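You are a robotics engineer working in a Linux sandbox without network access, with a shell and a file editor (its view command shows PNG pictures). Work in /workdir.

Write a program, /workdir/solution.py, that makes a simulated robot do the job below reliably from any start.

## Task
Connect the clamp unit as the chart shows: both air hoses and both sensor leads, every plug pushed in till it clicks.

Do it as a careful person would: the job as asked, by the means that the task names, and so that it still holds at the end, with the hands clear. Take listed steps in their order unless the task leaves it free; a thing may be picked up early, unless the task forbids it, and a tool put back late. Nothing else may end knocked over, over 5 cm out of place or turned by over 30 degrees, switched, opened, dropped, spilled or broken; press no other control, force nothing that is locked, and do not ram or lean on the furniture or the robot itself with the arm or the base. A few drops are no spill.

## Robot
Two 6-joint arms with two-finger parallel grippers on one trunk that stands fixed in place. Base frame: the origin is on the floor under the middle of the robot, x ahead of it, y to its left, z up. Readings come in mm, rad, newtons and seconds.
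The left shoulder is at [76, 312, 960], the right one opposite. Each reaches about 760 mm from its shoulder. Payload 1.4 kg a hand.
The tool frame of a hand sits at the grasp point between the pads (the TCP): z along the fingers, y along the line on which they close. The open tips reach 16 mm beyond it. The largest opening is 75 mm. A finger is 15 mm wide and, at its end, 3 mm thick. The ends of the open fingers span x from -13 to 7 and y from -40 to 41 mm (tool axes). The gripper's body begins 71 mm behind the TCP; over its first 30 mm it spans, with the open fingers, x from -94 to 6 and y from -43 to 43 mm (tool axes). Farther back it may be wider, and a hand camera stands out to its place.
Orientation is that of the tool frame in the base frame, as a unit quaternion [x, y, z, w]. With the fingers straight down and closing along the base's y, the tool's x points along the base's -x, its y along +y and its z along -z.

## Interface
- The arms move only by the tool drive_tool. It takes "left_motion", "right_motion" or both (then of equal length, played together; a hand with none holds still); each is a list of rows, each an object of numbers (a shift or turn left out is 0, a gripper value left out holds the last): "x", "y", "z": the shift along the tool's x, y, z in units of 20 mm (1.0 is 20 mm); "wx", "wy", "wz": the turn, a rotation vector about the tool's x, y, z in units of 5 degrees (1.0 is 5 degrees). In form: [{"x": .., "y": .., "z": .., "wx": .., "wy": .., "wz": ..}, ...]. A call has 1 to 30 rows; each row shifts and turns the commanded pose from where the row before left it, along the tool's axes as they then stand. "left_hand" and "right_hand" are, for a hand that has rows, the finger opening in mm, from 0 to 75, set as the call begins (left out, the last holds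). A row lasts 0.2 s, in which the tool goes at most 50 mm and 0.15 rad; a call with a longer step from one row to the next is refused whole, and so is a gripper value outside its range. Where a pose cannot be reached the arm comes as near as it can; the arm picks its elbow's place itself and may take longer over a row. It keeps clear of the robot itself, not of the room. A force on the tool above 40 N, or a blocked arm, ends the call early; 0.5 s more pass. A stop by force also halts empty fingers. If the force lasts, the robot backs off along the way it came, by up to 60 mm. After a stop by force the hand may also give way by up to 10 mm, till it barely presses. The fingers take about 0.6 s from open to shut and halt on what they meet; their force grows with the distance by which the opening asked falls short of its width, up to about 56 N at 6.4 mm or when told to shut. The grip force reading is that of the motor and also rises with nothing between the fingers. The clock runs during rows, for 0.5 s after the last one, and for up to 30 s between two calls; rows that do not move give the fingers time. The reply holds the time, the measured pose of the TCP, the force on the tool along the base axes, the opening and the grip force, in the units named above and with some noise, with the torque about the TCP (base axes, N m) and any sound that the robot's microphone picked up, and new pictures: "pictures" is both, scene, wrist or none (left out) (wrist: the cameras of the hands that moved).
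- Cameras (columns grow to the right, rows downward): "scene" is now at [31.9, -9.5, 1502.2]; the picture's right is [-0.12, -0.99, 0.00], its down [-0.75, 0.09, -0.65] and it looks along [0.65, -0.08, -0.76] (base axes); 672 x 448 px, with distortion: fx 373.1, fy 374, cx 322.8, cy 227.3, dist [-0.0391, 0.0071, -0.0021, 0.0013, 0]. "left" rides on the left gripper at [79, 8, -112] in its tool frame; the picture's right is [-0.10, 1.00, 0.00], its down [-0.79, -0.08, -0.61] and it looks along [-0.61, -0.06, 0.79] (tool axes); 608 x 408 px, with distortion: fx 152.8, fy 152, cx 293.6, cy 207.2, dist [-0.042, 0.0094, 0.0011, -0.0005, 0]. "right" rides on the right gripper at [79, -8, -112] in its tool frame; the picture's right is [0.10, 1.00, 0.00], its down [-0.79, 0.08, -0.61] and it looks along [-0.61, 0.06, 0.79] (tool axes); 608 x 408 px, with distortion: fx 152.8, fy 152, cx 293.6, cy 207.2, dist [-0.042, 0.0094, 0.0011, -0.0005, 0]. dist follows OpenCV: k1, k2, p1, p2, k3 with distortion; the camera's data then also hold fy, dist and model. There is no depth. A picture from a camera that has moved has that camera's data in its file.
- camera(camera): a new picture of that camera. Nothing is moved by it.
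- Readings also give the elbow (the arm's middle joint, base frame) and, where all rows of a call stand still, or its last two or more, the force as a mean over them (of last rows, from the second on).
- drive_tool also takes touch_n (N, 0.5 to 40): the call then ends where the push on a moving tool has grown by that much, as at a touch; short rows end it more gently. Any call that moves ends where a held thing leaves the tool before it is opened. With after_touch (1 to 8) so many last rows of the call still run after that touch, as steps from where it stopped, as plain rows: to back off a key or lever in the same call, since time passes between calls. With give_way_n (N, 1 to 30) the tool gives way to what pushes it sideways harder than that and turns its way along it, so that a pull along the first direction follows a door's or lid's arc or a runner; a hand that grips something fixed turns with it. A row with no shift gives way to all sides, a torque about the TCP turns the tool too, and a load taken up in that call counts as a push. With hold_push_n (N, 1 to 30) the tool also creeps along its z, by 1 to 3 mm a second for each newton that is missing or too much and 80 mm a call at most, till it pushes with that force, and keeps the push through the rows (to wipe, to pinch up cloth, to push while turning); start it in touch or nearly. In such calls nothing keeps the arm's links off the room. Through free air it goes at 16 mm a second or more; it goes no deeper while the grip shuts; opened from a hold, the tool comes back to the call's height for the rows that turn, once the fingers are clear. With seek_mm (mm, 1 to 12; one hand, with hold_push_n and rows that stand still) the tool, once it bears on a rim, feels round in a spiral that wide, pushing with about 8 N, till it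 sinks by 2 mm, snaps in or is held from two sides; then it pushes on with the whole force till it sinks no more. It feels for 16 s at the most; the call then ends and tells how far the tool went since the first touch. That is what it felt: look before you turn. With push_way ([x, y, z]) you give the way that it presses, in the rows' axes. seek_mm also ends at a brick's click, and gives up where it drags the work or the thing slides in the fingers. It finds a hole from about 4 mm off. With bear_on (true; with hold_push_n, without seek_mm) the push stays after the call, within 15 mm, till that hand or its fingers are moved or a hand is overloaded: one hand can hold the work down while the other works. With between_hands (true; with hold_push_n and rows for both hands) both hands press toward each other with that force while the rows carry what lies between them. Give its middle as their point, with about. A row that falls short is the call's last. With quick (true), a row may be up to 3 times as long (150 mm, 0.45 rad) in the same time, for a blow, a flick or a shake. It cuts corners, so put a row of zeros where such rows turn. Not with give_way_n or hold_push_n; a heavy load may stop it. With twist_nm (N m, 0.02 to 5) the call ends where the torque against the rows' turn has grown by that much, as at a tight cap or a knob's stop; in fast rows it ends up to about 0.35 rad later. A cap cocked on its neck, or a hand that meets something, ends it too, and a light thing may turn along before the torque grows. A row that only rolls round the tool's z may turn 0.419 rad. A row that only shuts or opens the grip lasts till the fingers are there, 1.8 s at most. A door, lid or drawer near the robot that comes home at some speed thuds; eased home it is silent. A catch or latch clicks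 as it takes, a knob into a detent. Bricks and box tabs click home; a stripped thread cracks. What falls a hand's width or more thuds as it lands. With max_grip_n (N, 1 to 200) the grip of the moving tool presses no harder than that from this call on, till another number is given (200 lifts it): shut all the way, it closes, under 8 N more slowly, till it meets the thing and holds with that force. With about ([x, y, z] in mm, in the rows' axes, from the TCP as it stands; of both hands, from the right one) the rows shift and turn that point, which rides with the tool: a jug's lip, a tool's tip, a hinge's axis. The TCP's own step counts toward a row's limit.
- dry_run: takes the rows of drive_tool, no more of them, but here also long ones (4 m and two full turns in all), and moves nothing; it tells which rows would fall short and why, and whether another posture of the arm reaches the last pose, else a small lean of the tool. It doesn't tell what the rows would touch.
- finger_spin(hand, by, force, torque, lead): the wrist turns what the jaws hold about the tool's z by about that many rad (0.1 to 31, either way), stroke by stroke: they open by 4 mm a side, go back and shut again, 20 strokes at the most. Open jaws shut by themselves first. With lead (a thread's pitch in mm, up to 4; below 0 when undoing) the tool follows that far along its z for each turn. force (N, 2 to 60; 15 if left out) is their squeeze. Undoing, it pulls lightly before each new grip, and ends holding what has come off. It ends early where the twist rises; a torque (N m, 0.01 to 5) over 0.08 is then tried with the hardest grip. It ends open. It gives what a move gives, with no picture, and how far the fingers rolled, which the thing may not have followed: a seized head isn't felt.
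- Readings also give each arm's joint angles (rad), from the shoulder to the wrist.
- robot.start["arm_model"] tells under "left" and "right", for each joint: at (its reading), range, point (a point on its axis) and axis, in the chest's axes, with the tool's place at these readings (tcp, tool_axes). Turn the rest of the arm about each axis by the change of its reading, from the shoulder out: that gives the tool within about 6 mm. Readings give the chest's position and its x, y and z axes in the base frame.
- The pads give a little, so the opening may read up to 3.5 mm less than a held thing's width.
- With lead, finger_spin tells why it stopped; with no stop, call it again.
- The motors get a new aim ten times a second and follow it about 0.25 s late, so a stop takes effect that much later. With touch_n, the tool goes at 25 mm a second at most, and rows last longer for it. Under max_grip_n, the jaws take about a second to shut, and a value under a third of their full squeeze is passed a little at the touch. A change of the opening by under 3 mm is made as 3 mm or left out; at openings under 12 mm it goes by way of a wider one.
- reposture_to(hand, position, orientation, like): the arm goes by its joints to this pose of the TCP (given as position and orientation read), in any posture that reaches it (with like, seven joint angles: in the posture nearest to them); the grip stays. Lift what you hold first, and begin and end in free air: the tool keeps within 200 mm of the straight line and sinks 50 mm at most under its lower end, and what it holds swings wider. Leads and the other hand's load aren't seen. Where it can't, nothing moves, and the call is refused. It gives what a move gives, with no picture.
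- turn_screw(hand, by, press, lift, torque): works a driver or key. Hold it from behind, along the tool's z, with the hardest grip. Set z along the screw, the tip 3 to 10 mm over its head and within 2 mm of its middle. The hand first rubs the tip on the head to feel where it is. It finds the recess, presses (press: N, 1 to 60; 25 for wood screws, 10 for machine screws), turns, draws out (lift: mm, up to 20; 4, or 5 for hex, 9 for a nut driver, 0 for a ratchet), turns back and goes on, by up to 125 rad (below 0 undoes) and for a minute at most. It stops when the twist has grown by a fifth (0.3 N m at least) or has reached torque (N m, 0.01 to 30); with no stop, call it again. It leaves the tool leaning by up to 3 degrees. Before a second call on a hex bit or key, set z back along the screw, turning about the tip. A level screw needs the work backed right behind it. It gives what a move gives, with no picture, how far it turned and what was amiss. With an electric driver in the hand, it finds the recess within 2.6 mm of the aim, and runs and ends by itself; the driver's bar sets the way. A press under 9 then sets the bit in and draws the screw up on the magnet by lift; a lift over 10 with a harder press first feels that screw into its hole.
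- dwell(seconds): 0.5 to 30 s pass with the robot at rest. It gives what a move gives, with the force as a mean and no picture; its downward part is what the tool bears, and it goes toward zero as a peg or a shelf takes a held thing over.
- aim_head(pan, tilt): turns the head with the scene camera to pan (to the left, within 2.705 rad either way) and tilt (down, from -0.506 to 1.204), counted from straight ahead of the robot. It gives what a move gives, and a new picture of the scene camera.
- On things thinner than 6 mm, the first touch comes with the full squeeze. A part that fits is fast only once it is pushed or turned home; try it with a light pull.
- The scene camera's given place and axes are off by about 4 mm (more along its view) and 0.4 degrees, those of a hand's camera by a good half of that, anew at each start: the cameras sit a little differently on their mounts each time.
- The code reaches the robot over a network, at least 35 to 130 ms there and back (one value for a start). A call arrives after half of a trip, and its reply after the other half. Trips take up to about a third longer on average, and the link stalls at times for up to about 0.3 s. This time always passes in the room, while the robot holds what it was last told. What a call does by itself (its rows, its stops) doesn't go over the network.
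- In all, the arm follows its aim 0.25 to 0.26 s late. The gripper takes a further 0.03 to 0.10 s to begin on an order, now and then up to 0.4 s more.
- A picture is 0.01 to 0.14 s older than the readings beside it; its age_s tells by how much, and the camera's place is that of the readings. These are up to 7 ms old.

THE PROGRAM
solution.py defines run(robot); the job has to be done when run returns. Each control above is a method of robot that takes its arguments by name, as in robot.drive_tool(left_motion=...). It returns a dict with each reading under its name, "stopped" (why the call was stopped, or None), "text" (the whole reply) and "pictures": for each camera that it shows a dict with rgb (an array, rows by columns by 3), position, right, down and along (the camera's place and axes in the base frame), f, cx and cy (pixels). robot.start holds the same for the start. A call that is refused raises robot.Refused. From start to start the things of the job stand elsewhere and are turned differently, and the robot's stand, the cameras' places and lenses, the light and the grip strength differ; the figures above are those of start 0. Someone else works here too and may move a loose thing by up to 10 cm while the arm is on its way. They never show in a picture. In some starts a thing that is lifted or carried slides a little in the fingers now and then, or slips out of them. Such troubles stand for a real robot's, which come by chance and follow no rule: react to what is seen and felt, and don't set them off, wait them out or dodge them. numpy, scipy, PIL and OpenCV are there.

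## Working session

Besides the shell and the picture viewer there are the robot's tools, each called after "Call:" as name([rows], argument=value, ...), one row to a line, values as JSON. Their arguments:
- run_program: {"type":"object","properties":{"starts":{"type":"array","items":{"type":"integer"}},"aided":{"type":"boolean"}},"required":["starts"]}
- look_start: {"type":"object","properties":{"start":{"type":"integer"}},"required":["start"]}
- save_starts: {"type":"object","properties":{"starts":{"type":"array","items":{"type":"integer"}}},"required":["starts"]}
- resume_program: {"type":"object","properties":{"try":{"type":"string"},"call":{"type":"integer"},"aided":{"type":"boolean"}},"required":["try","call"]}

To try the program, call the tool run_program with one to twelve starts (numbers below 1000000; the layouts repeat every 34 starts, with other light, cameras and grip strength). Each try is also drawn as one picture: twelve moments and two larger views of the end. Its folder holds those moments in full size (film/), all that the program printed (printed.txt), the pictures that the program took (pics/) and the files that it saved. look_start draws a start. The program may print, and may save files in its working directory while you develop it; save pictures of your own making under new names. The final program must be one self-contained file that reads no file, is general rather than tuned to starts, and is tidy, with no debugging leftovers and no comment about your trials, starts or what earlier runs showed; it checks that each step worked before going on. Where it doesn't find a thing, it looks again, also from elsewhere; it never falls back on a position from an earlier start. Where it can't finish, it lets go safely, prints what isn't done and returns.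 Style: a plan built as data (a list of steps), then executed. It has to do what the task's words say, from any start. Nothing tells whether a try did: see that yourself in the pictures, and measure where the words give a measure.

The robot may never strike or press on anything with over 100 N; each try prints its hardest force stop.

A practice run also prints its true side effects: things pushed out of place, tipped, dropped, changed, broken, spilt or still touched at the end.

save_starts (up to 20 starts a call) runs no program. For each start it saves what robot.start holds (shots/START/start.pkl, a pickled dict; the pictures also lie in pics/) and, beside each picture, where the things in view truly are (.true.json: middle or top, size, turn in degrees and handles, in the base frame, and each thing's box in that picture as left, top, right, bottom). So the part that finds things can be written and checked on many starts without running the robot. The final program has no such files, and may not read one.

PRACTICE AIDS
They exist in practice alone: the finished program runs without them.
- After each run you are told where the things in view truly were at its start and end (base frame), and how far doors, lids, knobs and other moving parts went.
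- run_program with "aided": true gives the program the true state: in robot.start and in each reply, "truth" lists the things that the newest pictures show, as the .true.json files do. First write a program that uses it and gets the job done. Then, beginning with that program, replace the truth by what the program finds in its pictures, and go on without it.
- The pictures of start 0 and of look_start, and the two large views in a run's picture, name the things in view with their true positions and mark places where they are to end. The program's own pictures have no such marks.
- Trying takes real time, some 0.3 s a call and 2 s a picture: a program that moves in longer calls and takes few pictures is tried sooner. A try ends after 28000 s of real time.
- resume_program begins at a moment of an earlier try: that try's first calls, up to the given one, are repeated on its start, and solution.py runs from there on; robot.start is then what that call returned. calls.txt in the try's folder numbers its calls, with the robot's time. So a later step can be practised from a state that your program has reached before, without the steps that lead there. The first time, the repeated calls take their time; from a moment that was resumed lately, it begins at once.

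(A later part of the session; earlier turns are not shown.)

```bash
cd /workdir; cat mk.sh; wc -l src/*.py dev/*.py; cat src/p1_geometry.py src/p2_unit.py
```

```text
#!/bin/bash
cd /workdir; ./build.sh src/p[1-6]*.py dev/dbg.py "$@"
   129 src/p1_geometry.py
   233 src/p2_unit.py
   199 src/p3_plugs.py
   280 src/p4_arm.py
   158 src/p5_plan.py
   320 src/p6_job.py
    50 dev/ba0.py
    41 dev/base0.py
     8 dev/camio.py
    22 dev/cols.py
    36 dev/dbg.py
    18 dev/finger.py
    36 dev/finger2.py
    19 dev/gp.py
    13 dev/heads.py
    13 dev/ins.py
    25 dev/kin.py
     9 dev/layouts.py
    32 dev/learn.py
     6 dev/lg.py
    19 dev/pic.py
    60 dev/refine.py
    41 dev/replay.py
    18 dev/sheet.py
    29 dev/stiff.py
    22 dev/t_hand.py
    15 dev/t_head.py
    29 dev/t_heads.py
    25 dev/t_plan.py
    35 dev/t_route.py
    28 dev/t_track.py
    66 dev/trk0.py
    30 dev/x1.py
    55 dev/x2.py
    27 dev/x3.py
    39 dev/x4.py
    18 dev/x5.py
    20 dev/x6.py
    14 dev/zoom.py
  2237 total
"""Connects the clamp unit: two air hoses and two sensor leads, each plug pushed in till it clicks.

Lengths are in mm and angles in rad. Poses are 4 x 4 matrices.
"""
import re
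from collections import namedtuple

import cv2
import numpy as np
from scipy.ndimage import map_coordinates
from scipy.spatial.transform import Rotation

BENCH_Z = 740.0
DEG = np.pi / 180
EX, EY, EZ = np.eye(3)


# ---------------------------------------------------------------- geometry

def turn(vector):
    return Rotation.from_rotvec(vector).as_matrix()


def turn_vector(rotation):
    return Rotation.from_matrix(rotation).as_rotvec()


def pose(position=(0, 0, 0), rotation=np.eye(3)):
    m = np.eye(4)
    m[:3, :3], m[:3, 3] = rotation, position
    return m


def inverse(m):
    return pose(-m[:3, :3].T @ m[:3, 3], m[:3, :3].T)


def carry(m, points):
    return np.asarray(points, float) @ m[:3, :3].T + m[:3, 3]


def nudged(m, step):
    """The pose shifted by step[:3] and turned about its own origin by step[3:], in outer axes."""
    return pose(m[:3, 3] + step[:3], turn(step[3:]) @ m[:3, :3])


def gap(start, end):
    """The step that nudges start into end."""
    return np.r_[end[:3, 3] - start[:3, 3], turn_vector(end[:3, :3] @ start[:3, :3].T)]


def norm(v):
    return np.linalg.norm(v, axis=-1)


def unit_vector(v):
    return v / np.maximum(norm(v), 1e-9)[..., None]


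def wrap(angle):
    return (angle + np.pi) % (2 * np.pi) - np.pi


def level(heading):
    return np.array([np.cos(heading), np.sin(heading), 0.0])


def heading_of(v):
    return float(np.arctan2(v[1], v[0]))


class View:
    """A picture with its lens and the camera's pose, which a fit may later correct."""

    def __init__(self, picture):
        self.rgb = cv2.GaussianBlur(picture["rgb"].astype(np.float32), (0, 0), 0.6)
        self.size = np.array(self.rgb.shape[1::-1])
        self.focal = np.array([picture["f"], picture.get("fy", picture["f"])])
        self.centre = np.array([picture["cx"], picture["cy"]])
        self.dist = np.asarray(picture.get("dist", np.zeros(5)), float)
        u, _, v = np.linalg.svd(np.array([picture["right"], picture["down"], picture["along"]]).T)
        self.given = pose(picture["position"], u @ v)
        self.pose = self.given
        self.hidden = np.zeros(self.rgb.shape[:2], np.uint8)
        self.stained = {}

    def distort(self, xy):
        k1, k2, p1, p2, k3 = self.dist
        x, y = xy[..., 0], xy[..., 1]
        r = np.minimum(x * x + y * y, 7)
        g = 1 + r * (k1 + r * (k2 + r * k3))
        return np.stack([x * g + 2 * p1 * x * y + p2 * (r + 2 * x * x),
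                         y * g + p1 * (r + 2 * y * y) + 2 * p2 * x * y], -1)

    def project(self, points, camera=None):
        camera = self.pose if camera is None else camera
        local = (points - camera[:3, 3]) @ camera[:3, :3]
        xy = np.clip(local[..., :2] / np.maximum(local[..., 2:], 1.0), -8, 8)
        return self.distort(xy) * self.focal + self.centre

    def rays(self, pixels, camera=None):
        camera = self.pose if camera is None else camera
        target = (pixels - self.centre) / self.focal
        xy = target.copy()
        for _ in range(8):
            xy += target - self.distort(xy)
        return np.concatenate([xy, np.ones_like(xy[..., :1])], -1) @ camera[:3, :3].T

    def colours(self, pixels, image=None):
        image = self.rgb if image is None else image
        at = [pixels[..., 1], pixels[..., 0]]
        return np.stack([map_coordinates(image[..., c], at, order=1, mode="nearest")
                         for c in range(image.shape[2])], -1)

    def stains(self, lead, distance):
        if lead not in self.stained:
            self.stained[lead] = stains(self, lead, distance)
        return self.stained[lead]

    def shows(self, pixels):
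        inside = ((pixels > 2) & (pixels < self.size - 3)).all(-1)
        at = np.clip(np.rint(pixels), 0, self.size - 1).astype(int)
        return inside & (self.hidden[at[..., 1], at[..., 0]] == 0)

    def hide(self, points, camera, margin=2):
        """Marks the outline of a convex body as hidden."""
        mask = np.zeros_like(self.hidden)
        cv2.fillConvexPoly(mask, cv2.convexHull(np.rint(self.project(points, camera)).astype(np.int32)), 1)
        self.hidden |= cv2.dilate(mask, np.ones((2 * margin + 1,) * 2, np.uint8))


# ---------------------------------------------------------------- the clamp unit
# Its frame: x into the sockets from the plate's front edge, y to the left from the plate's
# middle, z up from the bench. Colours are in per cent of the bench's colour.

LABEL = (68, 66, 60)
PARTS = [  # x, y and z ranges; the colour of the front; the colour of the top
    ((0, 105, -324.7, 324.7, 0, 11), (46, 45, 47), (56, 55, 56)),
    ((6.6, 71.4, 200.5, 299.4, 12.5, 86), (80, 79, 78), (72, 72, 76)),
    ((17.3, 62, 209.3, 291.2, 85.5, 105.5), (22, 33, 53), (46, 71, 113)),
    ((6.5, 53, 118, 151.8, 11.8, 83.4), (20, 19, 19), (48, 48, 49)),
    ((6.5, 53, 42.8, 76.7, 11.8, 83.4), (20, 19, 19), (48, 48, 49)),
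    ((15.4, 56, -42.5, 39.5, 12.5, 98.8), (36, 36, 34), (79, 77, 78)),
    ((6.1, 14.7, -31.5, 11.5, 30.2, 83.6), (62, 61, 32), (95, 93, 50)),
    ((6.5, 53, -131.2, -84.1, 11.8, 91.6), (17, 16, 16), (26, 25, 25)),
    ((22.8, 46.4, -133.3, -6.4, 105.1, 120.8), (56, 29, 14), (123, 72, 45)),
    ((6.1, 41.6, -300.4, -159.6, 11, 82.7), (63, 54, 18), (138, 117, 30)),
    ((6, 6.5, 117.6, 152.3, 64.8, 80.7), LABEL, LABEL),
    ((6, 6.5, 42.4, 77.4, 64.8, 80.7), LABEL, LABEL),
    ((5.6, 6.1, -29.5, 9.4, 65.2, 80.2), LABEL, LABEL),
    ((6, 6.5, -122.8, -87.4, 64.8, 81.2), LABEL, LABEL),
    ((5.6, 6.1, -202.3, -167.7, 64.7, 82.6), LABEL, LABEL),
    ((5.6, 6.1, -247.3, -212.7, 64.7, 82.6), LABEL, LABEL),
    ((5.6, 6.1, -292.3, -257.7, 64.7, 82.6), LABEL, LABEL),
]
AIR_PORT = (3.95, (24, 24, 24), (66, 53, 30))  # the hole's radius and colour, the ring's colour
SENSOR_PORT = (5.05, (24, 24, 24), (75, 75, 73))
SOCKETS = {
    "2": ((1.5, 275, 49.7), AIR_PORT),
    "4": ((1.5, 225, 49.7), AIR_PORT),
    "SHUT": ((1.5, 135, 49.7), AIR_PORT),
    "OPEN": ((1.5, 60, 49.7), AIR_PORT),
    "SWITCH": ((1.5, -10, 49.7), SENSOR_PORT),
    "PART": ((1.5, -105, 49.7), SENSOR_PORT),
    "X1": ((1.5, -185, 49.7), SENSOR_PORT),
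    "X2": ((1.5, -230, 49.7), SENSOR_PORT),
    "X3": ((1.5, -275, 49.7), SENSOR_PORT),
}
BOXES = np.array([part[0] for part in PARTS], float)
FACE_COLOURS = np.array([[front, np.multiply(front, 0.85), top] for _, front, top in PARTS]
                        + [[(95, 95, 95)] * 3]) / 100


def box_edges():
    """Points along the edges of the unit's parts, with the edges' directions."""
    points, tangents = [], []
    for box in BOXES.reshape(-1, 3, 2):
        for axis in range(3):
            length = box[axis, 1] - box[axis, 0]
            if length < 8:
                continue
            count = max(1, int((length - 6) / (6 if length < 200 else 10)))
            a, b = [k for k in range(3) if k != axis]
            for i in range(1 if box[0, 1] - box[0, 0] < 1 else 2):
                for j in range(2):
                    p = np.zeros((count, 3))
                    p[:, axis] = box[axis, 0] + 3 + (np.arange(count) + 0.5) / count * (length - 6)
                    p[:, a], p[:, b] = box[a, i], box[b, j]
                    points.append(p)
                    tangents.append(np.tile(np.eye(3)[axis], (count, 1)))
    return np.vstack(points), np.vstack(tangents)


def hole_edges():
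    """Points round the sockets' holes, their tangents, and the colours within and without."""
    angles = np.arange(12) * np.pi / 6
    outward = np.c_[0 * angles, np.cos(angles), np.sin(angles)]
    points = np.vstack([centre + port[0] * outward for centre, port in SOCKETS.values()])
    colours = np.repeat([port[1:] for _, port in SOCKETS.values()], len(angles), axis=0) / 100
    return points, np.tile(np.cross(EX, outward), (len(SOCKETS), 1)), colours


BOX_EDGES, HOLE_EDGES = box_edges(), hole_edges()


def cast(origin, rays):
    """For each ray: the part that it meets (-1 for none), the face's axis and the ray's multiple."""
    rays = np.where(np.abs(rays) < 1e-9, 1e-9, rays)[:, None]
    low, high = (BOXES[:, 0::2] - origin) / rays, (BOXES[:, 1::2] - origin) / rays
    entries = np.minimum(low, high)
    near = entries.max(2)
    near = np.where((near < np.maximum(low, high).min(2)) & (near > 0), near, np.inf)
    part, row = near.argmin(1), np.arange(len(rays))
    return np.where(np.isfinite(near[row, part]), part, -1), entries[row, part].argmax(1), near[row, part]


def in_sight(origin, points):
    return cast(origin, points - origin)[2] > 1 - 1.5 / norm(points - origin)


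def unit_edges(view, camera):
    """The edges that the camera should see: points, normals in the picture, colours on both sides."""
    points = np.vstack([BOX_EDGES[0], HOLE_EDGES[0]])
    tangents = np.vstack([BOX_EDGES[1], HOLE_EDGES[1]])
    pixels = view.project(points, camera)
    along = view.project(points + tangents, camera) - pixels
    normals = unit_vector(along)[:, ::-1] * [1, -1]
    sides = []
    for side in (-1.5, 1.5):
        part, axis, _ = cast(camera[:3, 3], view.rays(pixels + side * normals, camera))
        sides.append(FACE_COLOURS[part, axis])
    sides = np.stack(sides, 1)
    holes = np.arange(len(points)) >= len(BOX_EDGES[0])
    sides[holes] = HOLE_EDGES[2]
    keep = (view.shows(pixels) & in_sight(camera[:3, 3], points) & (norm(along) > 0.12)
            & ((points - camera[:3, 3]) @ camera[:3, 2] > 40) & (norm(sides[:, 1] - sides[:, 0]) > 0.25))
    return points[keep], normals[keep], sides[keep], holes[keep]


def edge_scores(view, pixels, normals, sides, reach):
    """How much each place along each normal looks like the edge that is expected there."""
    offsets = np.arange(-reach - 1.5, reach + 1.75, 0.5)
    line = pixels[:, None] + offsets[:, None] * normals[:, None]
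    beside = (normals[:, ::-1] * [0.7, -0.7])[:, None]
    seen = (view.colours(line + beside) + view.colours(line - beside)) / 2
    step = sides[:, 1] - sides[:, 0]
    contrast = norm(step)[:, None]
    tone = np.einsum("nsc,nc->ns", seen, step) / contrast ** 2
    slope = tone[:, 5:-1] - tone[:, 1:-5]
    misfit = (norm(seen[:, :-6] - sides[:, :1]) + norm(seen[:, 6:] - sides[:, 1:])) / (contrast + 0.3)
    score = np.clip(slope, 0, 0.7) / 0.7 * np.exp(-0.5 * (misfit / 0.8) ** 2)
    return offsets[3:-3], score * view.shows(line[:, 3:-3]), slope


def edge_peaks(offsets, score, slope):
    """The best edge along each normal, to a fraction of a pixel, and its score."""
    middle = slope[:, 1:-1]
    peaks = (middle >= slope[:, :-2]) & (middle >= slope[:, 2:])
    ranked = peaks * score[:, 1:-1] * np.exp(-0.5 * (offsets[1:-1] / offsets[-1]) ** 2)
    row, best = np.arange(len(score)), ranked.argmax(1) + 1
    a, b, c = slope[row, best - 1], slope[row, best], slope[row, best + 1]
    shift = np.clip(0.5 * (a - c) / np.minimum(a - 2 * b + c, -1e-6), -0.5, 0.5)
    return offsets[best] + 0.5 * shift, score[row, best] * peaks[row, best - 1]


def balance(view, camera):
    """Scales the picture's colours so that the bench in front of the unit is white 1."""
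    grid = np.stack(np.meshgrid(np.arange(-130, -20, 10), np.arange(-400, 401, 15), 0), -1).reshape(-1, 3)
    pixels = view.project(grid, camera)
    seen = view.shows(pixels) & ((grid - camera[:3, 3]) @ camera[:3, 2] > 40)
    colours = view.colours(pixels[seen]) if seen.sum() > 20 else view.rgb[:len(view.rgb) // 3].reshape(-1, 3)
    light = colours.sum(1)
    view.rgb /= np.median(colours[light >= np.percentile(light, 35)], 0)


def best_shift(view, camera, reach):
    """The camera turned so that the unit's edges, shifted as a whole, fall on those in the picture."""
    points, normals, sides, _ = unit_edges(view, camera)
    if len(points) < 30:
        return camera
    pixels = view.project(points, camera)
    offsets, score, _ = edge_scores(view, pixels, normals, sides, 1.5 * reach)
    score = cv2.dilate(score.astype(np.float32), np.ones((1, 5), np.uint8))
    arms = points - camera[:3, 3]
    rates = np.stack([((view.project(points - np.cross(axis, arms) * 0.01, camera) - pixels) * normals).sum(1) * 100
                      for axis in camera[:3, :3].T], 1)
    across = np.arange(-reach, reach + 0.1, 1.5) / view.focal[0]
    turns = np.stack(np.meshgrid(across, across, across[::2]), -1).reshape(-1, 3)
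    index = np.clip(np.rint((turns @ rates.T - offsets[0]) * 2).astype(int), 0, len(offsets) - 1)
    total = score[np.arange(len(points)), index].sum(1)
    return nudged(camera, np.r_[0, 0, 0, camera[:3, :3] @ turns[total.argmax()]])


def fit_camera(view, guess, doubt, reach):
    """Finds the camera's pose in the unit's frame from the unit's edges.

    doubt is the covariance of the guess. Gives the pose, its covariance and the share of the
    expected edges that were found.
    """
    camera = best_shift(view, guess, reach) if reach > 4 else guess
    prior = np.linalg.inv(doubt)
    probes = np.diag([0.1, 0.1, 0.1, 0.001, 0.001, 0.001])
    for span, slack in ((5, 2.0), (4, 1.2), (3, 0.8), (2.5, 0.5), (2.5, 0.4)):
        points, normals, sides, holes = unit_edges(view, camera)
        if len(points) < 30:
            return guess, doubt, 0.0
        pixels = view.project(points, camera)
        found, score = edge_peaks(*edge_scores(view, pixels, normals, sides, span))
        rates = np.stack([((view.project(points, nudged(camera, p)) - pixels) * normals).sum(1) / p.sum()
                          for p in probes], 1)
        step = np.zeros(6)
        for _ in range(6):
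            miss = found - rates @ step
            weight = (score > 0.15) * score * (1 + 2 * holes) / (1 + (miss / slack) ** 2) ** 2
            information = rates.T @ (rates * weight[:, None]) + prior
            step = np.linalg.solve(information, rates.T @ (weight * found) + prior @ gap(camera, guess))
        camera = nudged(camera, step)
    return camera, np.linalg.inv(information), float(np.mean((score > 0.15) & (np.abs(miss) < 0.8)))


def spread(mm, degrees):
    return np.diag([mm ** 2] * 3 + [(degrees * DEG) ** 2] * 3)


def rough_unit(view):
    """The unit's pose in the base frame from the colours of its parts in a head picture."""
    rgb = view.rgb / np.median(view.rgb.reshape(-1, 3), 0)
    tint = rgb / (rgb.sum(2, keepdims=True) + 0.15)
    tint -= tint.mean(2, keepdims=True)
    points, tints = [], []
    for (x0, x1, y0, y1, _, z1), _, top in PARTS:
        if np.ptp(top) > 60:
            grid = np.stack(np.meshgrid(np.linspace(x0 + 5, x1 - 5, 3), np.linspace(y0 + 5, y1 - 5, 7), z1), -1)
            points.append(grid.reshape(-1, 3))
            tints += [unit_vector(np.subtract(top, np.mean(top)))] * len(points[-1])
    points = np.vstack(points)
    places = np.stack(np.meshgrid(np.arange(300, 760, 8), np.arange(-320, 320, 8), BENCH_Z), -1).reshape(-1, 3)
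    best = (-1.0, None)
    for yaw in np.arange(-30, 30.1, 2) * DEG:
        pixels = view.project(places[:, None] + points @ turn(yaw * EZ).T)
        at = np.clip(np.rint(pixels), 0, view.size - 1).astype(int)
        match = np.einsum("pnc,nc->pn", tint[at[..., 1], at[..., 0]], tints).clip(-0.15, 0.15).mean(1)
        if match.max() > best[0]:
            best = (match.max(), pose(places[match.argmax()], turn(yaw * EZ)))
    return best[1]


def find_unit(view):
    """The unit's pose in the base frame, or None. The view's pose goes into the unit's frame."""
    unit = rough_unit(view)
    camera = inverse(unit) @ view.given
    balance(view, camera)
    camera, _, share = fit_camera(view, camera, spread(30, 2), 6)
    if share < 0.4:
        return None
    centre = view.given @ inverse(camera)
    yaw = heading_of(centre[:3, 0])
    eye = view.given[:3, 3]
    place = eye + (centre[:3, 3] - eye) * (BENCH_Z - eye[2]) / (centre[2, 3] - eye[2])
    unit = pose(place, turn(yaw * EZ))
    view.pose = fit_camera(view, inverse(unit) @ view.given, spread(5, 0.5), 3)[0]
    return unit
```

```bash
cd /workdir; cat src/p3_plugs.py src/p4_arm.py
```

```text
# ---------------------------------------------------------------- the plugs
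# A plug's frame: x toward its tip, the origin in the middle of its coloured body.

Lead = namedtuple("Lead", "name colour air sockets")
BLACK = Lead("black hose", (0.25, 0.25, 0.25), True, ("OPEN", "2"))
YELLOW = Lead("yellow lead", (1.05, 0.92, 0.28), False, ("SWITCH", "X2"))
BLUE = Lead("blue hose", (0.25, 0.42, 0.95), True, ("4", "SHUT"))
GREEN = Lead("green lead", (0.25, 0.68, 0.33), False, ("X3", "PART"))
BRASS = (0.68, 0.57, 0.33)
TIP = 33.0
PLUG_RADIUS = 7.2
PIN_LENGTH = 13.0
BENCH = (-184, 330, -605, 605)  # the x and y ranges of its top
CHART = (130, 330, -300, 300, 0, 400)
LYING = np.array([10, 10, 0.8, 2 * DEG, 20 * DEG])  # doubt in a plug's x, y, z, pitch and heading


def lying_at(place, heading):
    return pose([place[0], place[1], PLUG_RADIUS], turn(heading * EZ))


def plug_pieces(lead):
    """The convex pieces of a plug, from the tip backward: their points, and which stain they show."""
    angles = np.arange(12) * np.pi / 6
    pin, cable = (3.5, 2.6) if lead.air else (4.5, 2.0)
    metal = (0.0, float(lead.air))
    pieces = [([(0, pin - 1.5), (2, pin), (13, pin)], metal),
              ([(13, PLUG_RADIUS), (23, PLUG_RADIUS)], metal),
              ([(23, PLUG_RADIUS), (44.5, PLUG_RADIUS), (48, 4)], (1.0, 0.0)),
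              ([(48, 4), (57, 3.5)], (1.0, 0.0)),
              ([(57, cable), (72, cable)], (1.0, 0.0))]
    return [(np.vstack([np.c_[0 * angles + TIP - back, r * np.cos(angles), r * np.sin(angles)] for back, r in rings]),
             np.array(stain)) for rings, stain in pieces]


def hue_share(rgb, colour):
    """How much of this colour's hue each pixel holds."""
    hue = np.subtract(colour, np.mean(colour))
    chroma = rgb - rgb.mean(-1, keepdims=True)
    along = chroma @ unit_vector(hue)
    return ((along - 0.7 * norm(chroma - along[..., None] * unit_vector(hue)) - 0.005) / norm(hue)).astype(np.float32)


def stains(view, lead, distance):
    """Per pixel, from 0 to 1, how much it looks like the lead and like brass, for a plug about that far off."""
    def disc(radius):
        size = int(radius * view.focal[0] / distance) * 2 + 3
        return cv2.getStructuringElement(cv2.MORPH_ELLIPSE, (size, size))

    def stain(colour, least):
        share = hue_share(view.rgb, colour)
        peak = cv2.GaussianBlur(cv2.dilate(share, disc(3)), (0, 0), 1)
        return np.clip(share / np.maximum(0.75 * peak, least), 0, 1)

    brass = stain(BRASS, 0.3) * lead.air
    if lead is not BLACK:
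        return np.dstack([stain(lead.colour, np.clip(distance / 1200, 0.22, 0.5)), brass])
    light = view.rgb.max(2)
    dark = np.clip((0.8 - light / np.maximum(cv2.morphologyEx(light, cv2.MORPH_CLOSE, disc(13)), 0.05)) / 0.4, 0, 1)
    return np.dstack([dark * np.clip(1.3 - 4 * np.ptp(view.rgb, axis=2) / (light + 0.3), 0, 1), brass])


def on_bench(points, margin=0.0):
    x, y = points[..., 0], points[..., 1]
    return (x > BENCH[0] + margin) & (x < BENCH[1] - margin) & (y > BENCH[2] + margin) & (y < BENCH[3] - margin)


def at_height(view, pixels, height):
    """Where the pixels' rays come down to that height."""
    rays, eye = view.rays(pixels), view.pose[:3, 3]
    return eye + rays * ((height - eye[2]) / np.minimum(rays[..., 2], -1e-3))[..., None]


class Patch:
    """The pixels round a plug in one view, for comparing with the plug's model."""

    def __init__(self, view, lead, plug, margin):
        self.view, self.pieces = view, plug_pieces(lead)
        eye = view.pose[:3, 3]
        distance = norm(plug[:3, 3] - eye)
        outline = view.project(carry(plug, np.vstack([points for points, _ in self.pieces])))
        mask = np.zeros_like(view.hidden)
        cv2.fillConvexPoly(mask, cv2.convexHull(np.rint(outline).astype(np.int32)), 1)
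        size = int(margin * view.focal[0] / distance + 2) * 2 + 1
        self.pixels = np.argwhere(cv2.dilate(mask, np.ones((size, size), np.uint8)))[:, ::-1]
        self.seen = view.stains(lead, distance)[self.pixels[:, 1], self.pixels[:, 0]]
        rays = view.rays(self.pixels.astype(float))
        part, axis, depth = cast(eye, rays)
        behind = FACE_COLOURS[part, axis]
        clear = view.shows(self.pixels) & (depth * norm(rays) > distance - 10)
        plain = (part < 0) & on_bench(at_height(view, self.pixels.astype(float), 0), 3)
        alike = ~plain if lead is BLACK else hue_share(behind, lead.colour) > 0.2
        self.weight = np.c_[clear & ~alike, clear & (hue_share(behind, BRASS) < 0.2) & lead.air].astype(float)
        self.weight[self.outside(carry(plug, [(TIP - back, y, z) for back, r in ((64, 5), (95, 22))
                                              for y in (-r, r) for z in (-r, r)])) < 0] = 0

    def outside(self, points):
        """How many pixels each pixel lies outside the outline of a convex body."""
        hull = cv2.convexHull(self.view.project(points).astype(np.float32))[:, 0]
        normals = unit_vector(np.roll(hull, -1, 0) - hull)[:, ::-1] * [1, -1]
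        return (self.pixels @ normals.T - (hull * normals).sum(1)).max(1)

    def drawn(self, plug):
        image = np.zeros_like(self.seen)
        eye = carry(inverse(plug), self.view.pose[:3, 3])[0]
        for points, stain in sorted(self.pieces, key=lambda piece: -abs(piece[0][:, 0].mean() - eye)):
            cover = 0.5 - 0.5 * np.tanh(self.outside(carry(plug, points)) / 1.2)
            image += cover[:, None] * (stain - image)
        return image

    def misfit(self, plug):
        return ((self.drawn(plug) - self.seen) * self.weight).ravel()

    def match(self, plug):
        """From 0 to 1: how well the picture shows a plug there."""
        drawn = self.drawn(plug)
        weight = self.weight * (self.outside(carry(plug, np.vstack([p for p, _ in self.pieces]))) < 2)[:, None]
        shared, due = (weight * drawn * self.seen).sum(0), (weight * drawn ** 2).sum(0)
        shape = 2 * shared[0] / (due[0] + (weight * self.seen ** 2).sum(0)[0] + 0.05 * (drawn[:, 0] ** 2).sum() + 1)
        return shape * min(1.0, (shared[1] + 2) / (0.4 * due[1] + 2))


def has_cable(view, lead, plug):
    """Whether the lead's colour goes on behind the plug, as far as the view can tell."""
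    image = view.stains(lead, norm(plug[:3, 3] - view.pose[:3, 3]))
    arc = np.array([level(angle) for angle in np.arange(-45, 46, 3) * DEG])
    for length in (20, 35):
        points = carry(plug, (-24, 0, -3) - length * arc)
        pixels = view.project(points)
        if view.shows(pixels).all() and in_sight(view.pose[:3, 3], points).all() and view.colours(pixels, image)[:, 0].max() < 0.12:
            return False
    return True


def fit_plug(views, lead, guess, doubt):
    """The plug's pose that fits the views best, and how well it matches the last of them."""
    def moved(step):
        step = step * doubt
        return guess @ pose(step[:3], turn(np.r_[0, step[3:]]))

    step = np.zeros(5)
    for margin in (6, 3):
        patches = [Patch(view, lead, moved(step), margin) for view in views]

        def misfit(s):
            return np.concatenate([patch.misfit(moved(s)) / 0.6 for patch in patches] + [s])

        for _ in range(5):
            now = misfit(step)
            probes = np.diag([0.1, 0.1, 0.1, 0.005, 0.005] / doubt)
            rates = np.stack([(misfit(step + probe) - now) / probe.sum() for probe in probes], 1)
            change = np.linalg.solve(rates.T @ rates, -rates.T @ now)
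            step = step + change
            if np.all(np.abs(change) < probes.diagonal()):
                break
    return moved(step), patches[-1].match(moved(step))


def plug_candidates(view, lead, near, radius, count):
    """Rough poses of what may be the lead's plugs lying on the bench within the radius."""
    eye = view.pose[:3, 3]
    image = view.stains(lead, norm(near - eye))
    pixels = np.argwhere((image[..., 0] > 0.45) & (view.hidden == 0))[:, ::-1].astype(float)
    places = at_height(view, pixels, PLUG_RADIUS)
    places = places[on_bench(places, -15) & (norm(places - near) < radius)]
    places = places[np.unique(np.rint(places[:, :2] / 2.5), axis=0, return_index=True)[1]]
    places = places[in_sight(eye, places) & ~((places[:, 0] > CHART[0]) & (np.abs(places[:, 1]) < CHART[3]))]
    if not len(places):
        return []
    probes = np.array([(x, y, 0, 1 / 12) for x in (7, 2, -3, -8) for y in (-4.5, 0, 4.5)]  # x, y, stain, weight
                      + [(x, 0, 0, 0.1) for x in (-18, -24, -32)]
                      + [(x, y, 0, -0.12) for x, r in ((5, 12), (-7, 12), (-26, 9)) for y in (-r, r)]
                      + [(x, 0, 0, -0.2) for x in (19, 27)]
                      + [(x, y, 1, 0.15) for x, y in ((16, -3), (16, 3), (24, 0))])
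    headings = np.arange(30) * np.pi / 15
    scores = []
    for heading in headings:
        across = unit_vector(np.cross(places - eye, level(heading)))[:, None]
        points = places[:, None] + probes[:, :1] * level(heading) + probes[:, 1:2] * across
        seen = view.colours(view.project(points), image)
        scores.append(seen[:, np.arange(len(probes)), probes[:, 2].astype(int)] @ probes[:, 3])
    scores, found = np.array(scores), []
    while len(found) < count and scores.max() > 0.3:
        h, p = np.unravel_index(scores.argmax(), scores.shape)
        found.append(lying_at(places[p], headings[h]))
        scores[np.ix_(np.abs(wrap(headings - headings[h])) < 1, norm(places - places[p]) < 16)] = 0
    return found


def find_plugs(view, lead, near=np.zeros(3), radius=1000.0, count=8):
    """The plugs of the lead that lie in view, best first, each with its match."""
    fits = [fit_plug([view], lead, guess, LYING) for guess in plug_candidates(view, lead, near, radius, count)]
    plugs = []
    for plug, match in sorted(fits, key=lambda fit: -fit[1]):
        if has_cable(view, lead, plug) and all(norm(plug[:3, 3] - other[:3, 3]) > 14 for other, _ in plugs):
            plugs.append((plug, match))
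    return plugs


# ---------------------------------------------------------------- the arms

FINGERS_DOWN = np.diag([-1.0, 1.0, -1.0])
JOINTS = [0, 1, 3, 4, 5, 6]  # of the seven readings, those that move
FINGER_TIP = np.array([0.0, 0.0, 16.0])
ROW_MM, ROW_RAD = 20.0, 5 * DEG
ELBOW_BEND = 0.45  # the least
STIFFNESS = np.array([180, 270, 275, 13.3, 13.9, 12]) * 1000  # of the joints, N mm per rad
# A finger's outline as the hand's camera sees it, from the far edge of its pad round the tip.
FINGER = np.array([(-38.3, 0.5, -30), (-14.5, 0.3, 5), (0, 0, 16.2), (6.7, 1.9, 16.1), (6.3, 7.4, -13.1), (6.7, 22.4, -50)])
FINGER_ROOT = np.array([(-55, 0, -55), (6.5, 0, -13), (6.5, 0, -60), (6.5, 30, -60), (6.5, 30, -75)])
PALM = np.array([(x, y, z) for x in (0, -90) for y in (-42, 42) for z in (-62, -200)], float)
MIRROR = np.array([1, -1, 1])


class Trouble(Exception):
    """A step did not work."""


def attitude(heading, lean):
    """The hand with its camera behind it as seen along the heading, the fingers leant forward."""
    return turn(heading * EZ) @ turn(-lean * EY) @ FINGERS_DOWN


def hand_heading(m):
    return heading_of(np.cross(m[:3, 1], EZ))


def row_between(start, end):
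    shift = start[:3, :3].T @ (end[:3, 3] - start[:3, 3]) / ROW_MM
    twist = turn_vector(start[:3, :3].T @ end[:3, :3]) / ROW_RAD
    return dict(zip(("x", "y", "z", "wx", "wy", "wz"), map(float, np.r_[shift, twist])))


def camera_mount(view, mount, opening):
    """The camera's place on the hand, corrected by where its picture shows the fingers."""
    view.rgb /= np.percentile(view.rgb[150:260, 220:380].reshape(-1, 3), 75, axis=0)
    shares = np.linspace(0.15, 0.85, 6)[:, None]
    points = np.vstack([a + shares * (b - a) for a, b in zip(FINGER, FINGER[1:])]) + opening / 2 * EY
    tangents = np.repeat(unit_vector(np.diff(FINGER, axis=0)), len(shares), axis=0)
    points, tangents = np.vstack([points, points * MIRROR]), np.vstack([tangents, -tangents * MIRROR])
    sides = np.tile([[0.15] * 3, [0.9] * 3], (len(points), 1, 1))
    shift = np.zeros(3)
    for span in (8, 6, 4, 3, 2, 2):
        pixels = view.project(points - shift, mount)
        normals = unit_vector(view.project(points - shift + tangents, mount) - pixels)[:, ::-1] * [1, -1]
        found, score = edge_peaks(*edge_scores(view, pixels, normals, sides, span))
        rates = np.stack([((view.project(points - shift - e, mount) - pixels) * normals).sum(1) for e in np.eye(3)], 1)
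        weight = (score > 0.3) * score / (1 + (2.5 * found / span) ** 2) / 0.3 ** 2
        shift += np.linalg.solve(rates.T @ (rates * weight[:, None]) + np.eye(3) / 4, rates.T @ (weight * found) - shift / 4)
    return nudged(mount, np.r_[shift, 0, 0, 0])


class ReadingError:
    """How far the hand truly is from where it is read: a smooth function of the joint angles,
    learnt from the pictures of the unit by a Kalman filter over random waves."""

    WAVES = 120
    SIZE = np.array([6, 6, 6, 2.2 * DEG, 2.2 * DEG, 2.2 * DEG])
    ROUGHNESS = spread(1.0, 0.3)

    def __init__(self):
        rng = np.random.default_rng(0)
        self.rates = rng.normal(size=(self.WAVES // 2, 6)) / [1.2, 2.0, 2.5, 2.0, 1.5, 2.5]
        self.weights = np.zeros(6 * self.WAVES)
        self.doubt = np.eye(6 * self.WAVES)

    def basis(self, joints):
        phase = self.rates @ joints
        return np.kron(np.diag(self.SIZE), np.r_[np.cos(phase), np.sin(phase)] / np.sqrt(self.WAVES / 2))

    def at(self, joints):
        return self.basis(joints) @ self.weights

    def doubt_at(self, joints):
        basis = self.basis(joints)
        return basis @ self.doubt @ basis.T + self.ROUGHNESS

    def learn(self, joints, error, doubt):
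        before = self.doubt_at(joints)
        gain = self.doubt @ self.basis(joints).T @ np.linalg.inv(before)
        self.weights += gain @ (error - self.at(joints))
        self.doubt -= gain @ (before - doubt) @ gain.T


class Arm:
    """One arm. Its poses are in the frame that set_frame names, at first the base frame."""

    def __init__(self, robot, name):
        self.robot, self.name = robot, name
        self.side = 1 if name == "left" else -1
        self.reply = robot.start
        model = robot.start["arm_model"][name]
        self.axes = unit_vector(np.array(model["axis"])[JOINTS])
        self.pivots, self.zero, self.limits = (np.array(model[k])[JOINTS] for k in ("point", "at", "range"))
        u, _, v = np.linalg.svd(np.array(model["tool_axes"]).T)
        self.tool = pose(model["tcp"], u @ v)
        self.frame = np.eye(4)
        view = View(robot.start["pictures"][name])
        self.mount = camera_mount(view, inverse(self.read) @ view.given, self.reading("width"))
        self.chest = pose(robot.start["chest position"], np.array(robot.start["chest axes"]).T)
        self.command = self.read
        self.error = ReadingError()
        self.clicked = False

    def set_frame(self, frame):
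        change = inverse(frame) @ inverse(self.frame)
        self.frame, self.chest, self.command = inverse(frame), change @ self.chest, change @ self.command

    def reading(self, what):
        return self.reply[f"{self.name}_{what}"]

    @property
    def joints(self):
        return np.array(self.reading("joint angles"))[JOINTS]

    @property
    def read(self):
        return self.frame @ pose(self.reading("position"), Rotation.from_quat(self.reading("orientation")).as_matrix())

    @property
    def where(self):
        """The best guess at the hand's true pose."""
        return nudged(self.read, self.error.at(self.joints))

    @property
    def force(self):
        return self.frame[:3, :3] @ (self.reply.get(f"{self.name}_mean force") or self.reading("contact_force"))

    @property
    def shoulder(self):
        return carry(self.chest, self.pivots[0])

    def forward(self, joints):
        """The hand's pose at these joint angles, and its rates of change with them."""
        m, axes, pivots = self.chest, [], []
        for axis, pivot, rotation in zip(self.axes, self.pivots, turn(self.axes * (joints - self.zero)[:, None])):
            axes.append(m[:3, :3] @ axis)
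            pivots.append(carry(m, pivot))
            m = m @ pose(pivot - rotation @ pivot, rotation)
        m = m @ self.tool
        return m, np.vstack([np.cross(axes, m[:3, 3] - pivots).T, np.transpose(axes)])

    def solve(self, target):
        """The joint angles that reach the pose, and how far in rad they stay from their limits."""
        bearing = heading_of(target[:3, 3] - self.shoulder)
        joints = np.array([-self.side * bearing, 0.4, 1.9, 0.5, np.pi / 2,
                           self.side * wrap(hand_heading(target) - bearing)])
        for _ in range(25):
            m, rates = self.forward(joints)
            miss = gap(m, target)
            if norm(miss[:3]) < 0.05 and norm(miss[3:]) < 0.001:
                return joints, float(min((joints - self.limits[:, 0]).min(), (self.limits[:, 1] - joints).min(),
                                         (joints[2] - ELBOW_BEND) / 2))
            step = np.linalg.lstsq(rates, miss, rcond=None)[0]
            joints = joints + step / max(1.0, np.abs(step).max() / 0.4)
        return joints, -1.0

    def within_reach(self, poses):
        """The poses of a path, each moved as far as it takes to keep the joints off their ends."""
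        low, high = self.limits[:, 0] + 0.04, self.limits[:, 1] - 0.04
        low[2] = ELBOW_BEND
        weights = np.array([1, 1, 1, 150, 150, 150])
        joints, reached = self.joints, []
        for target in poses:
            for _ in range(10):
                m, rates = self.forward(joints)
                rates, miss = rates * weights[:, None], gap(m, target) * weights
                wanted = joints + np.linalg.lstsq(rates, miss, rcond=0.001)[0]
                step, free = np.clip(wanted, low, high) - joints, (wanted > low) & (wanted < high)
                step[free] += np.linalg.lstsq(rates[:, free], miss - rates @ step, rcond=0.001)[0]
                joints = np.clip(joints + step / max(1.0, np.abs(step).max() / 0.2), low, high)
                if np.abs(step).max() < 0.001:
                    break
            m = self.forward(joints)[0]
            reached.append(target if norm(gap(m, target) * weights) < 0.3 else m)
        return reached

    def reading_for(self, target):
        """What the readings will show when the hand is truly at the target."""
        joints, room = self.solve(target)
        return nudged(target, -self.error.at(joints if room > -1 else self.joints))

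    def path(self, start, end, stride):
        """Poses from start to end, turning the way round that the wrist allows."""
        headings = []
        for m in (start, end):
            bearing = heading_of(m[:3, 3] - self.shoulder)
            headings.append(bearing + wrap(hand_heading(m) - bearing))
        swing = (headings[1] - headings[0]) * EZ
        rest = turn_vector(start[:3, :3].T @ turn(-swing) @ end[:3, :3])
        shift = end[:3, 3] - start[:3, 3]
        count = int(max(norm(shift) / stride, (norm(swing) + norm(rest)) / min(0.1 + stride / 1000, stride / 200))) + 1
        return [pose(start[:3, 3] + t * shift, turn(t * swing) @ start[:3, :3] @ turn(t * rest))
                for t in np.arange(1, count + 1) / count]

    def drive(self, rows, opening=None, **options):
        options[f"{self.name}_motion"] = rows
        if opening is not None:
            options[f"{self.name}_hand"] = float(opening)
        try:
            self.reply = self.robot.drive_tool(**options)
        except self.robot.Refused as refusal:
            raise Trouble(f"the {self.name} arm: {refusal}") from refusal
        self.clicked = self.clicked or "snap" in self.reply["text"] or "click" in self.reply["text"]

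    def follow(self, aims, stride=35, settle=1, opening=None, picture=False, **options):
        """Commands the hand through poses given as readings. Tells whether it ended at a touch."""
        poses = [self.command]
        for aim in aims:
            poses += self.path(poses[-1], aim, stride)
        if stride > 10:
            wanted, poses = self.within_reach(poses[1:]), poses[:1]
            for aim in wanted:
                poses += self.path(poses[-1], aim, 49)
        poses += poses[-1:] * settle
        while len(poses) > 1:
            part = poses[:31]
            if picture and len(poses) <= 31:
                options["pictures"] = "wrist"
            self.drive([row_between(a, b) for a, b in zip(part, part[1:])], opening, **options)
            stopped = self.reply["stopped"]
            if stopped and "as much as was asked" in stopped:
                way = unit_vector(part[-1][:3, 3] - part[0][:3, 3])
                self.command = nudged(part[-1], np.r_[way * (way @ gap(part[-1], self.read)[:3]), 0, 0, 0])
                return True
            short = re.search(r"out of reach.*?row (\d+).*?short by ([\d.]+) mm", self.reply["text"])
            if stopped or (short and float(short[2]) > 2):
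                self.command = self.read
                raise Trouble(f"the {self.name} arm: {stopped or 'out of reach'}")
            poses = poses[max(1, int(short[1])) if short else len(part) - 1:]
            self.command = poses[0]
        return False

    def move(self, *targets, **options):
        return self.follow([self.reading_for(target) for target in targets], **options)

    def shift(self, step, **options):
        return self.follow([nudged(self.command, np.r_[step, np.zeros(6 - len(step))])], **options)

    def grip(self, opening, picture=False):
        self.follow([], settle=4, opening=opening, picture=picture)

    def press(self, force, tip, rotation):
        """One step toward pushing along x with this force at the tip, and with none sideways,
        while the hand's readings keep the rotation."""
        rates, lever = self.forward(self.joints)[1], self.read[:3, :3] @ tip
        more = (force * EX + self.force) * [0.8, 0.7, 0.7]
        twist = 0.7 * turn_vector(rotation @ self.read[:3, :3].T)
        give = rates @ (rates.T @ np.r_[more, np.cross(lever, more)] / STIFFNESS)
        self.shift(np.r_[-np.cross(twist, lever), twist] + give, stride=6, settle=3)

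    def look(self):
        """A new picture from the hand's camera, its pose corrected by the unit where that shows."""
        picture = self.reply.get("pictures", {}).get(self.name)
        if picture is None:
            picture = self.robot.camera(camera=self.name)["pictures"][self.name]
        view = View(picture)
        half = self.reading("width") / 2 * EY
        for part in (FINGER[:5] + half, np.vstack([FINGER[[0, 4, 5]], FINGER_ROOT]) + half):
            view.hide(part, self.mount, 1)
            view.hide(part * MIRROR, self.mount, 1)
        view.hide(PALM, self.mount, 3)
        view.pose = self.where @ self.mount
        lever = np.eye(6)
        lever[:3, 3:] = np.cross(view.pose[:3, 3] - self.where[:3, 3], np.eye(3))
        view.doubt = lever @ self.error.doubt_at(self.joints) @ lever.T
        balance(view, view.pose)
        reach = np.clip(3.5 * view.focal[0] * np.sqrt(view.doubt[3:, 3:].diagonal().max()), 4.5, 20)
        camera, doubt, share = fit_camera(view, view.pose, view.doubt, reach)
        view.anchored = share > 0.5
        view.share = share  # DEV
        if view.anchored:
            view.pose, view.doubt = camera, doubt
            back = np.linalg.inv(lever)
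            self.error.learn(self.joints, gap(self.read, camera @ inverse(self.mount)), back @ doubt @ back.T)
        view.hand = view.pose @ inverse(self.mount)
        return view
```

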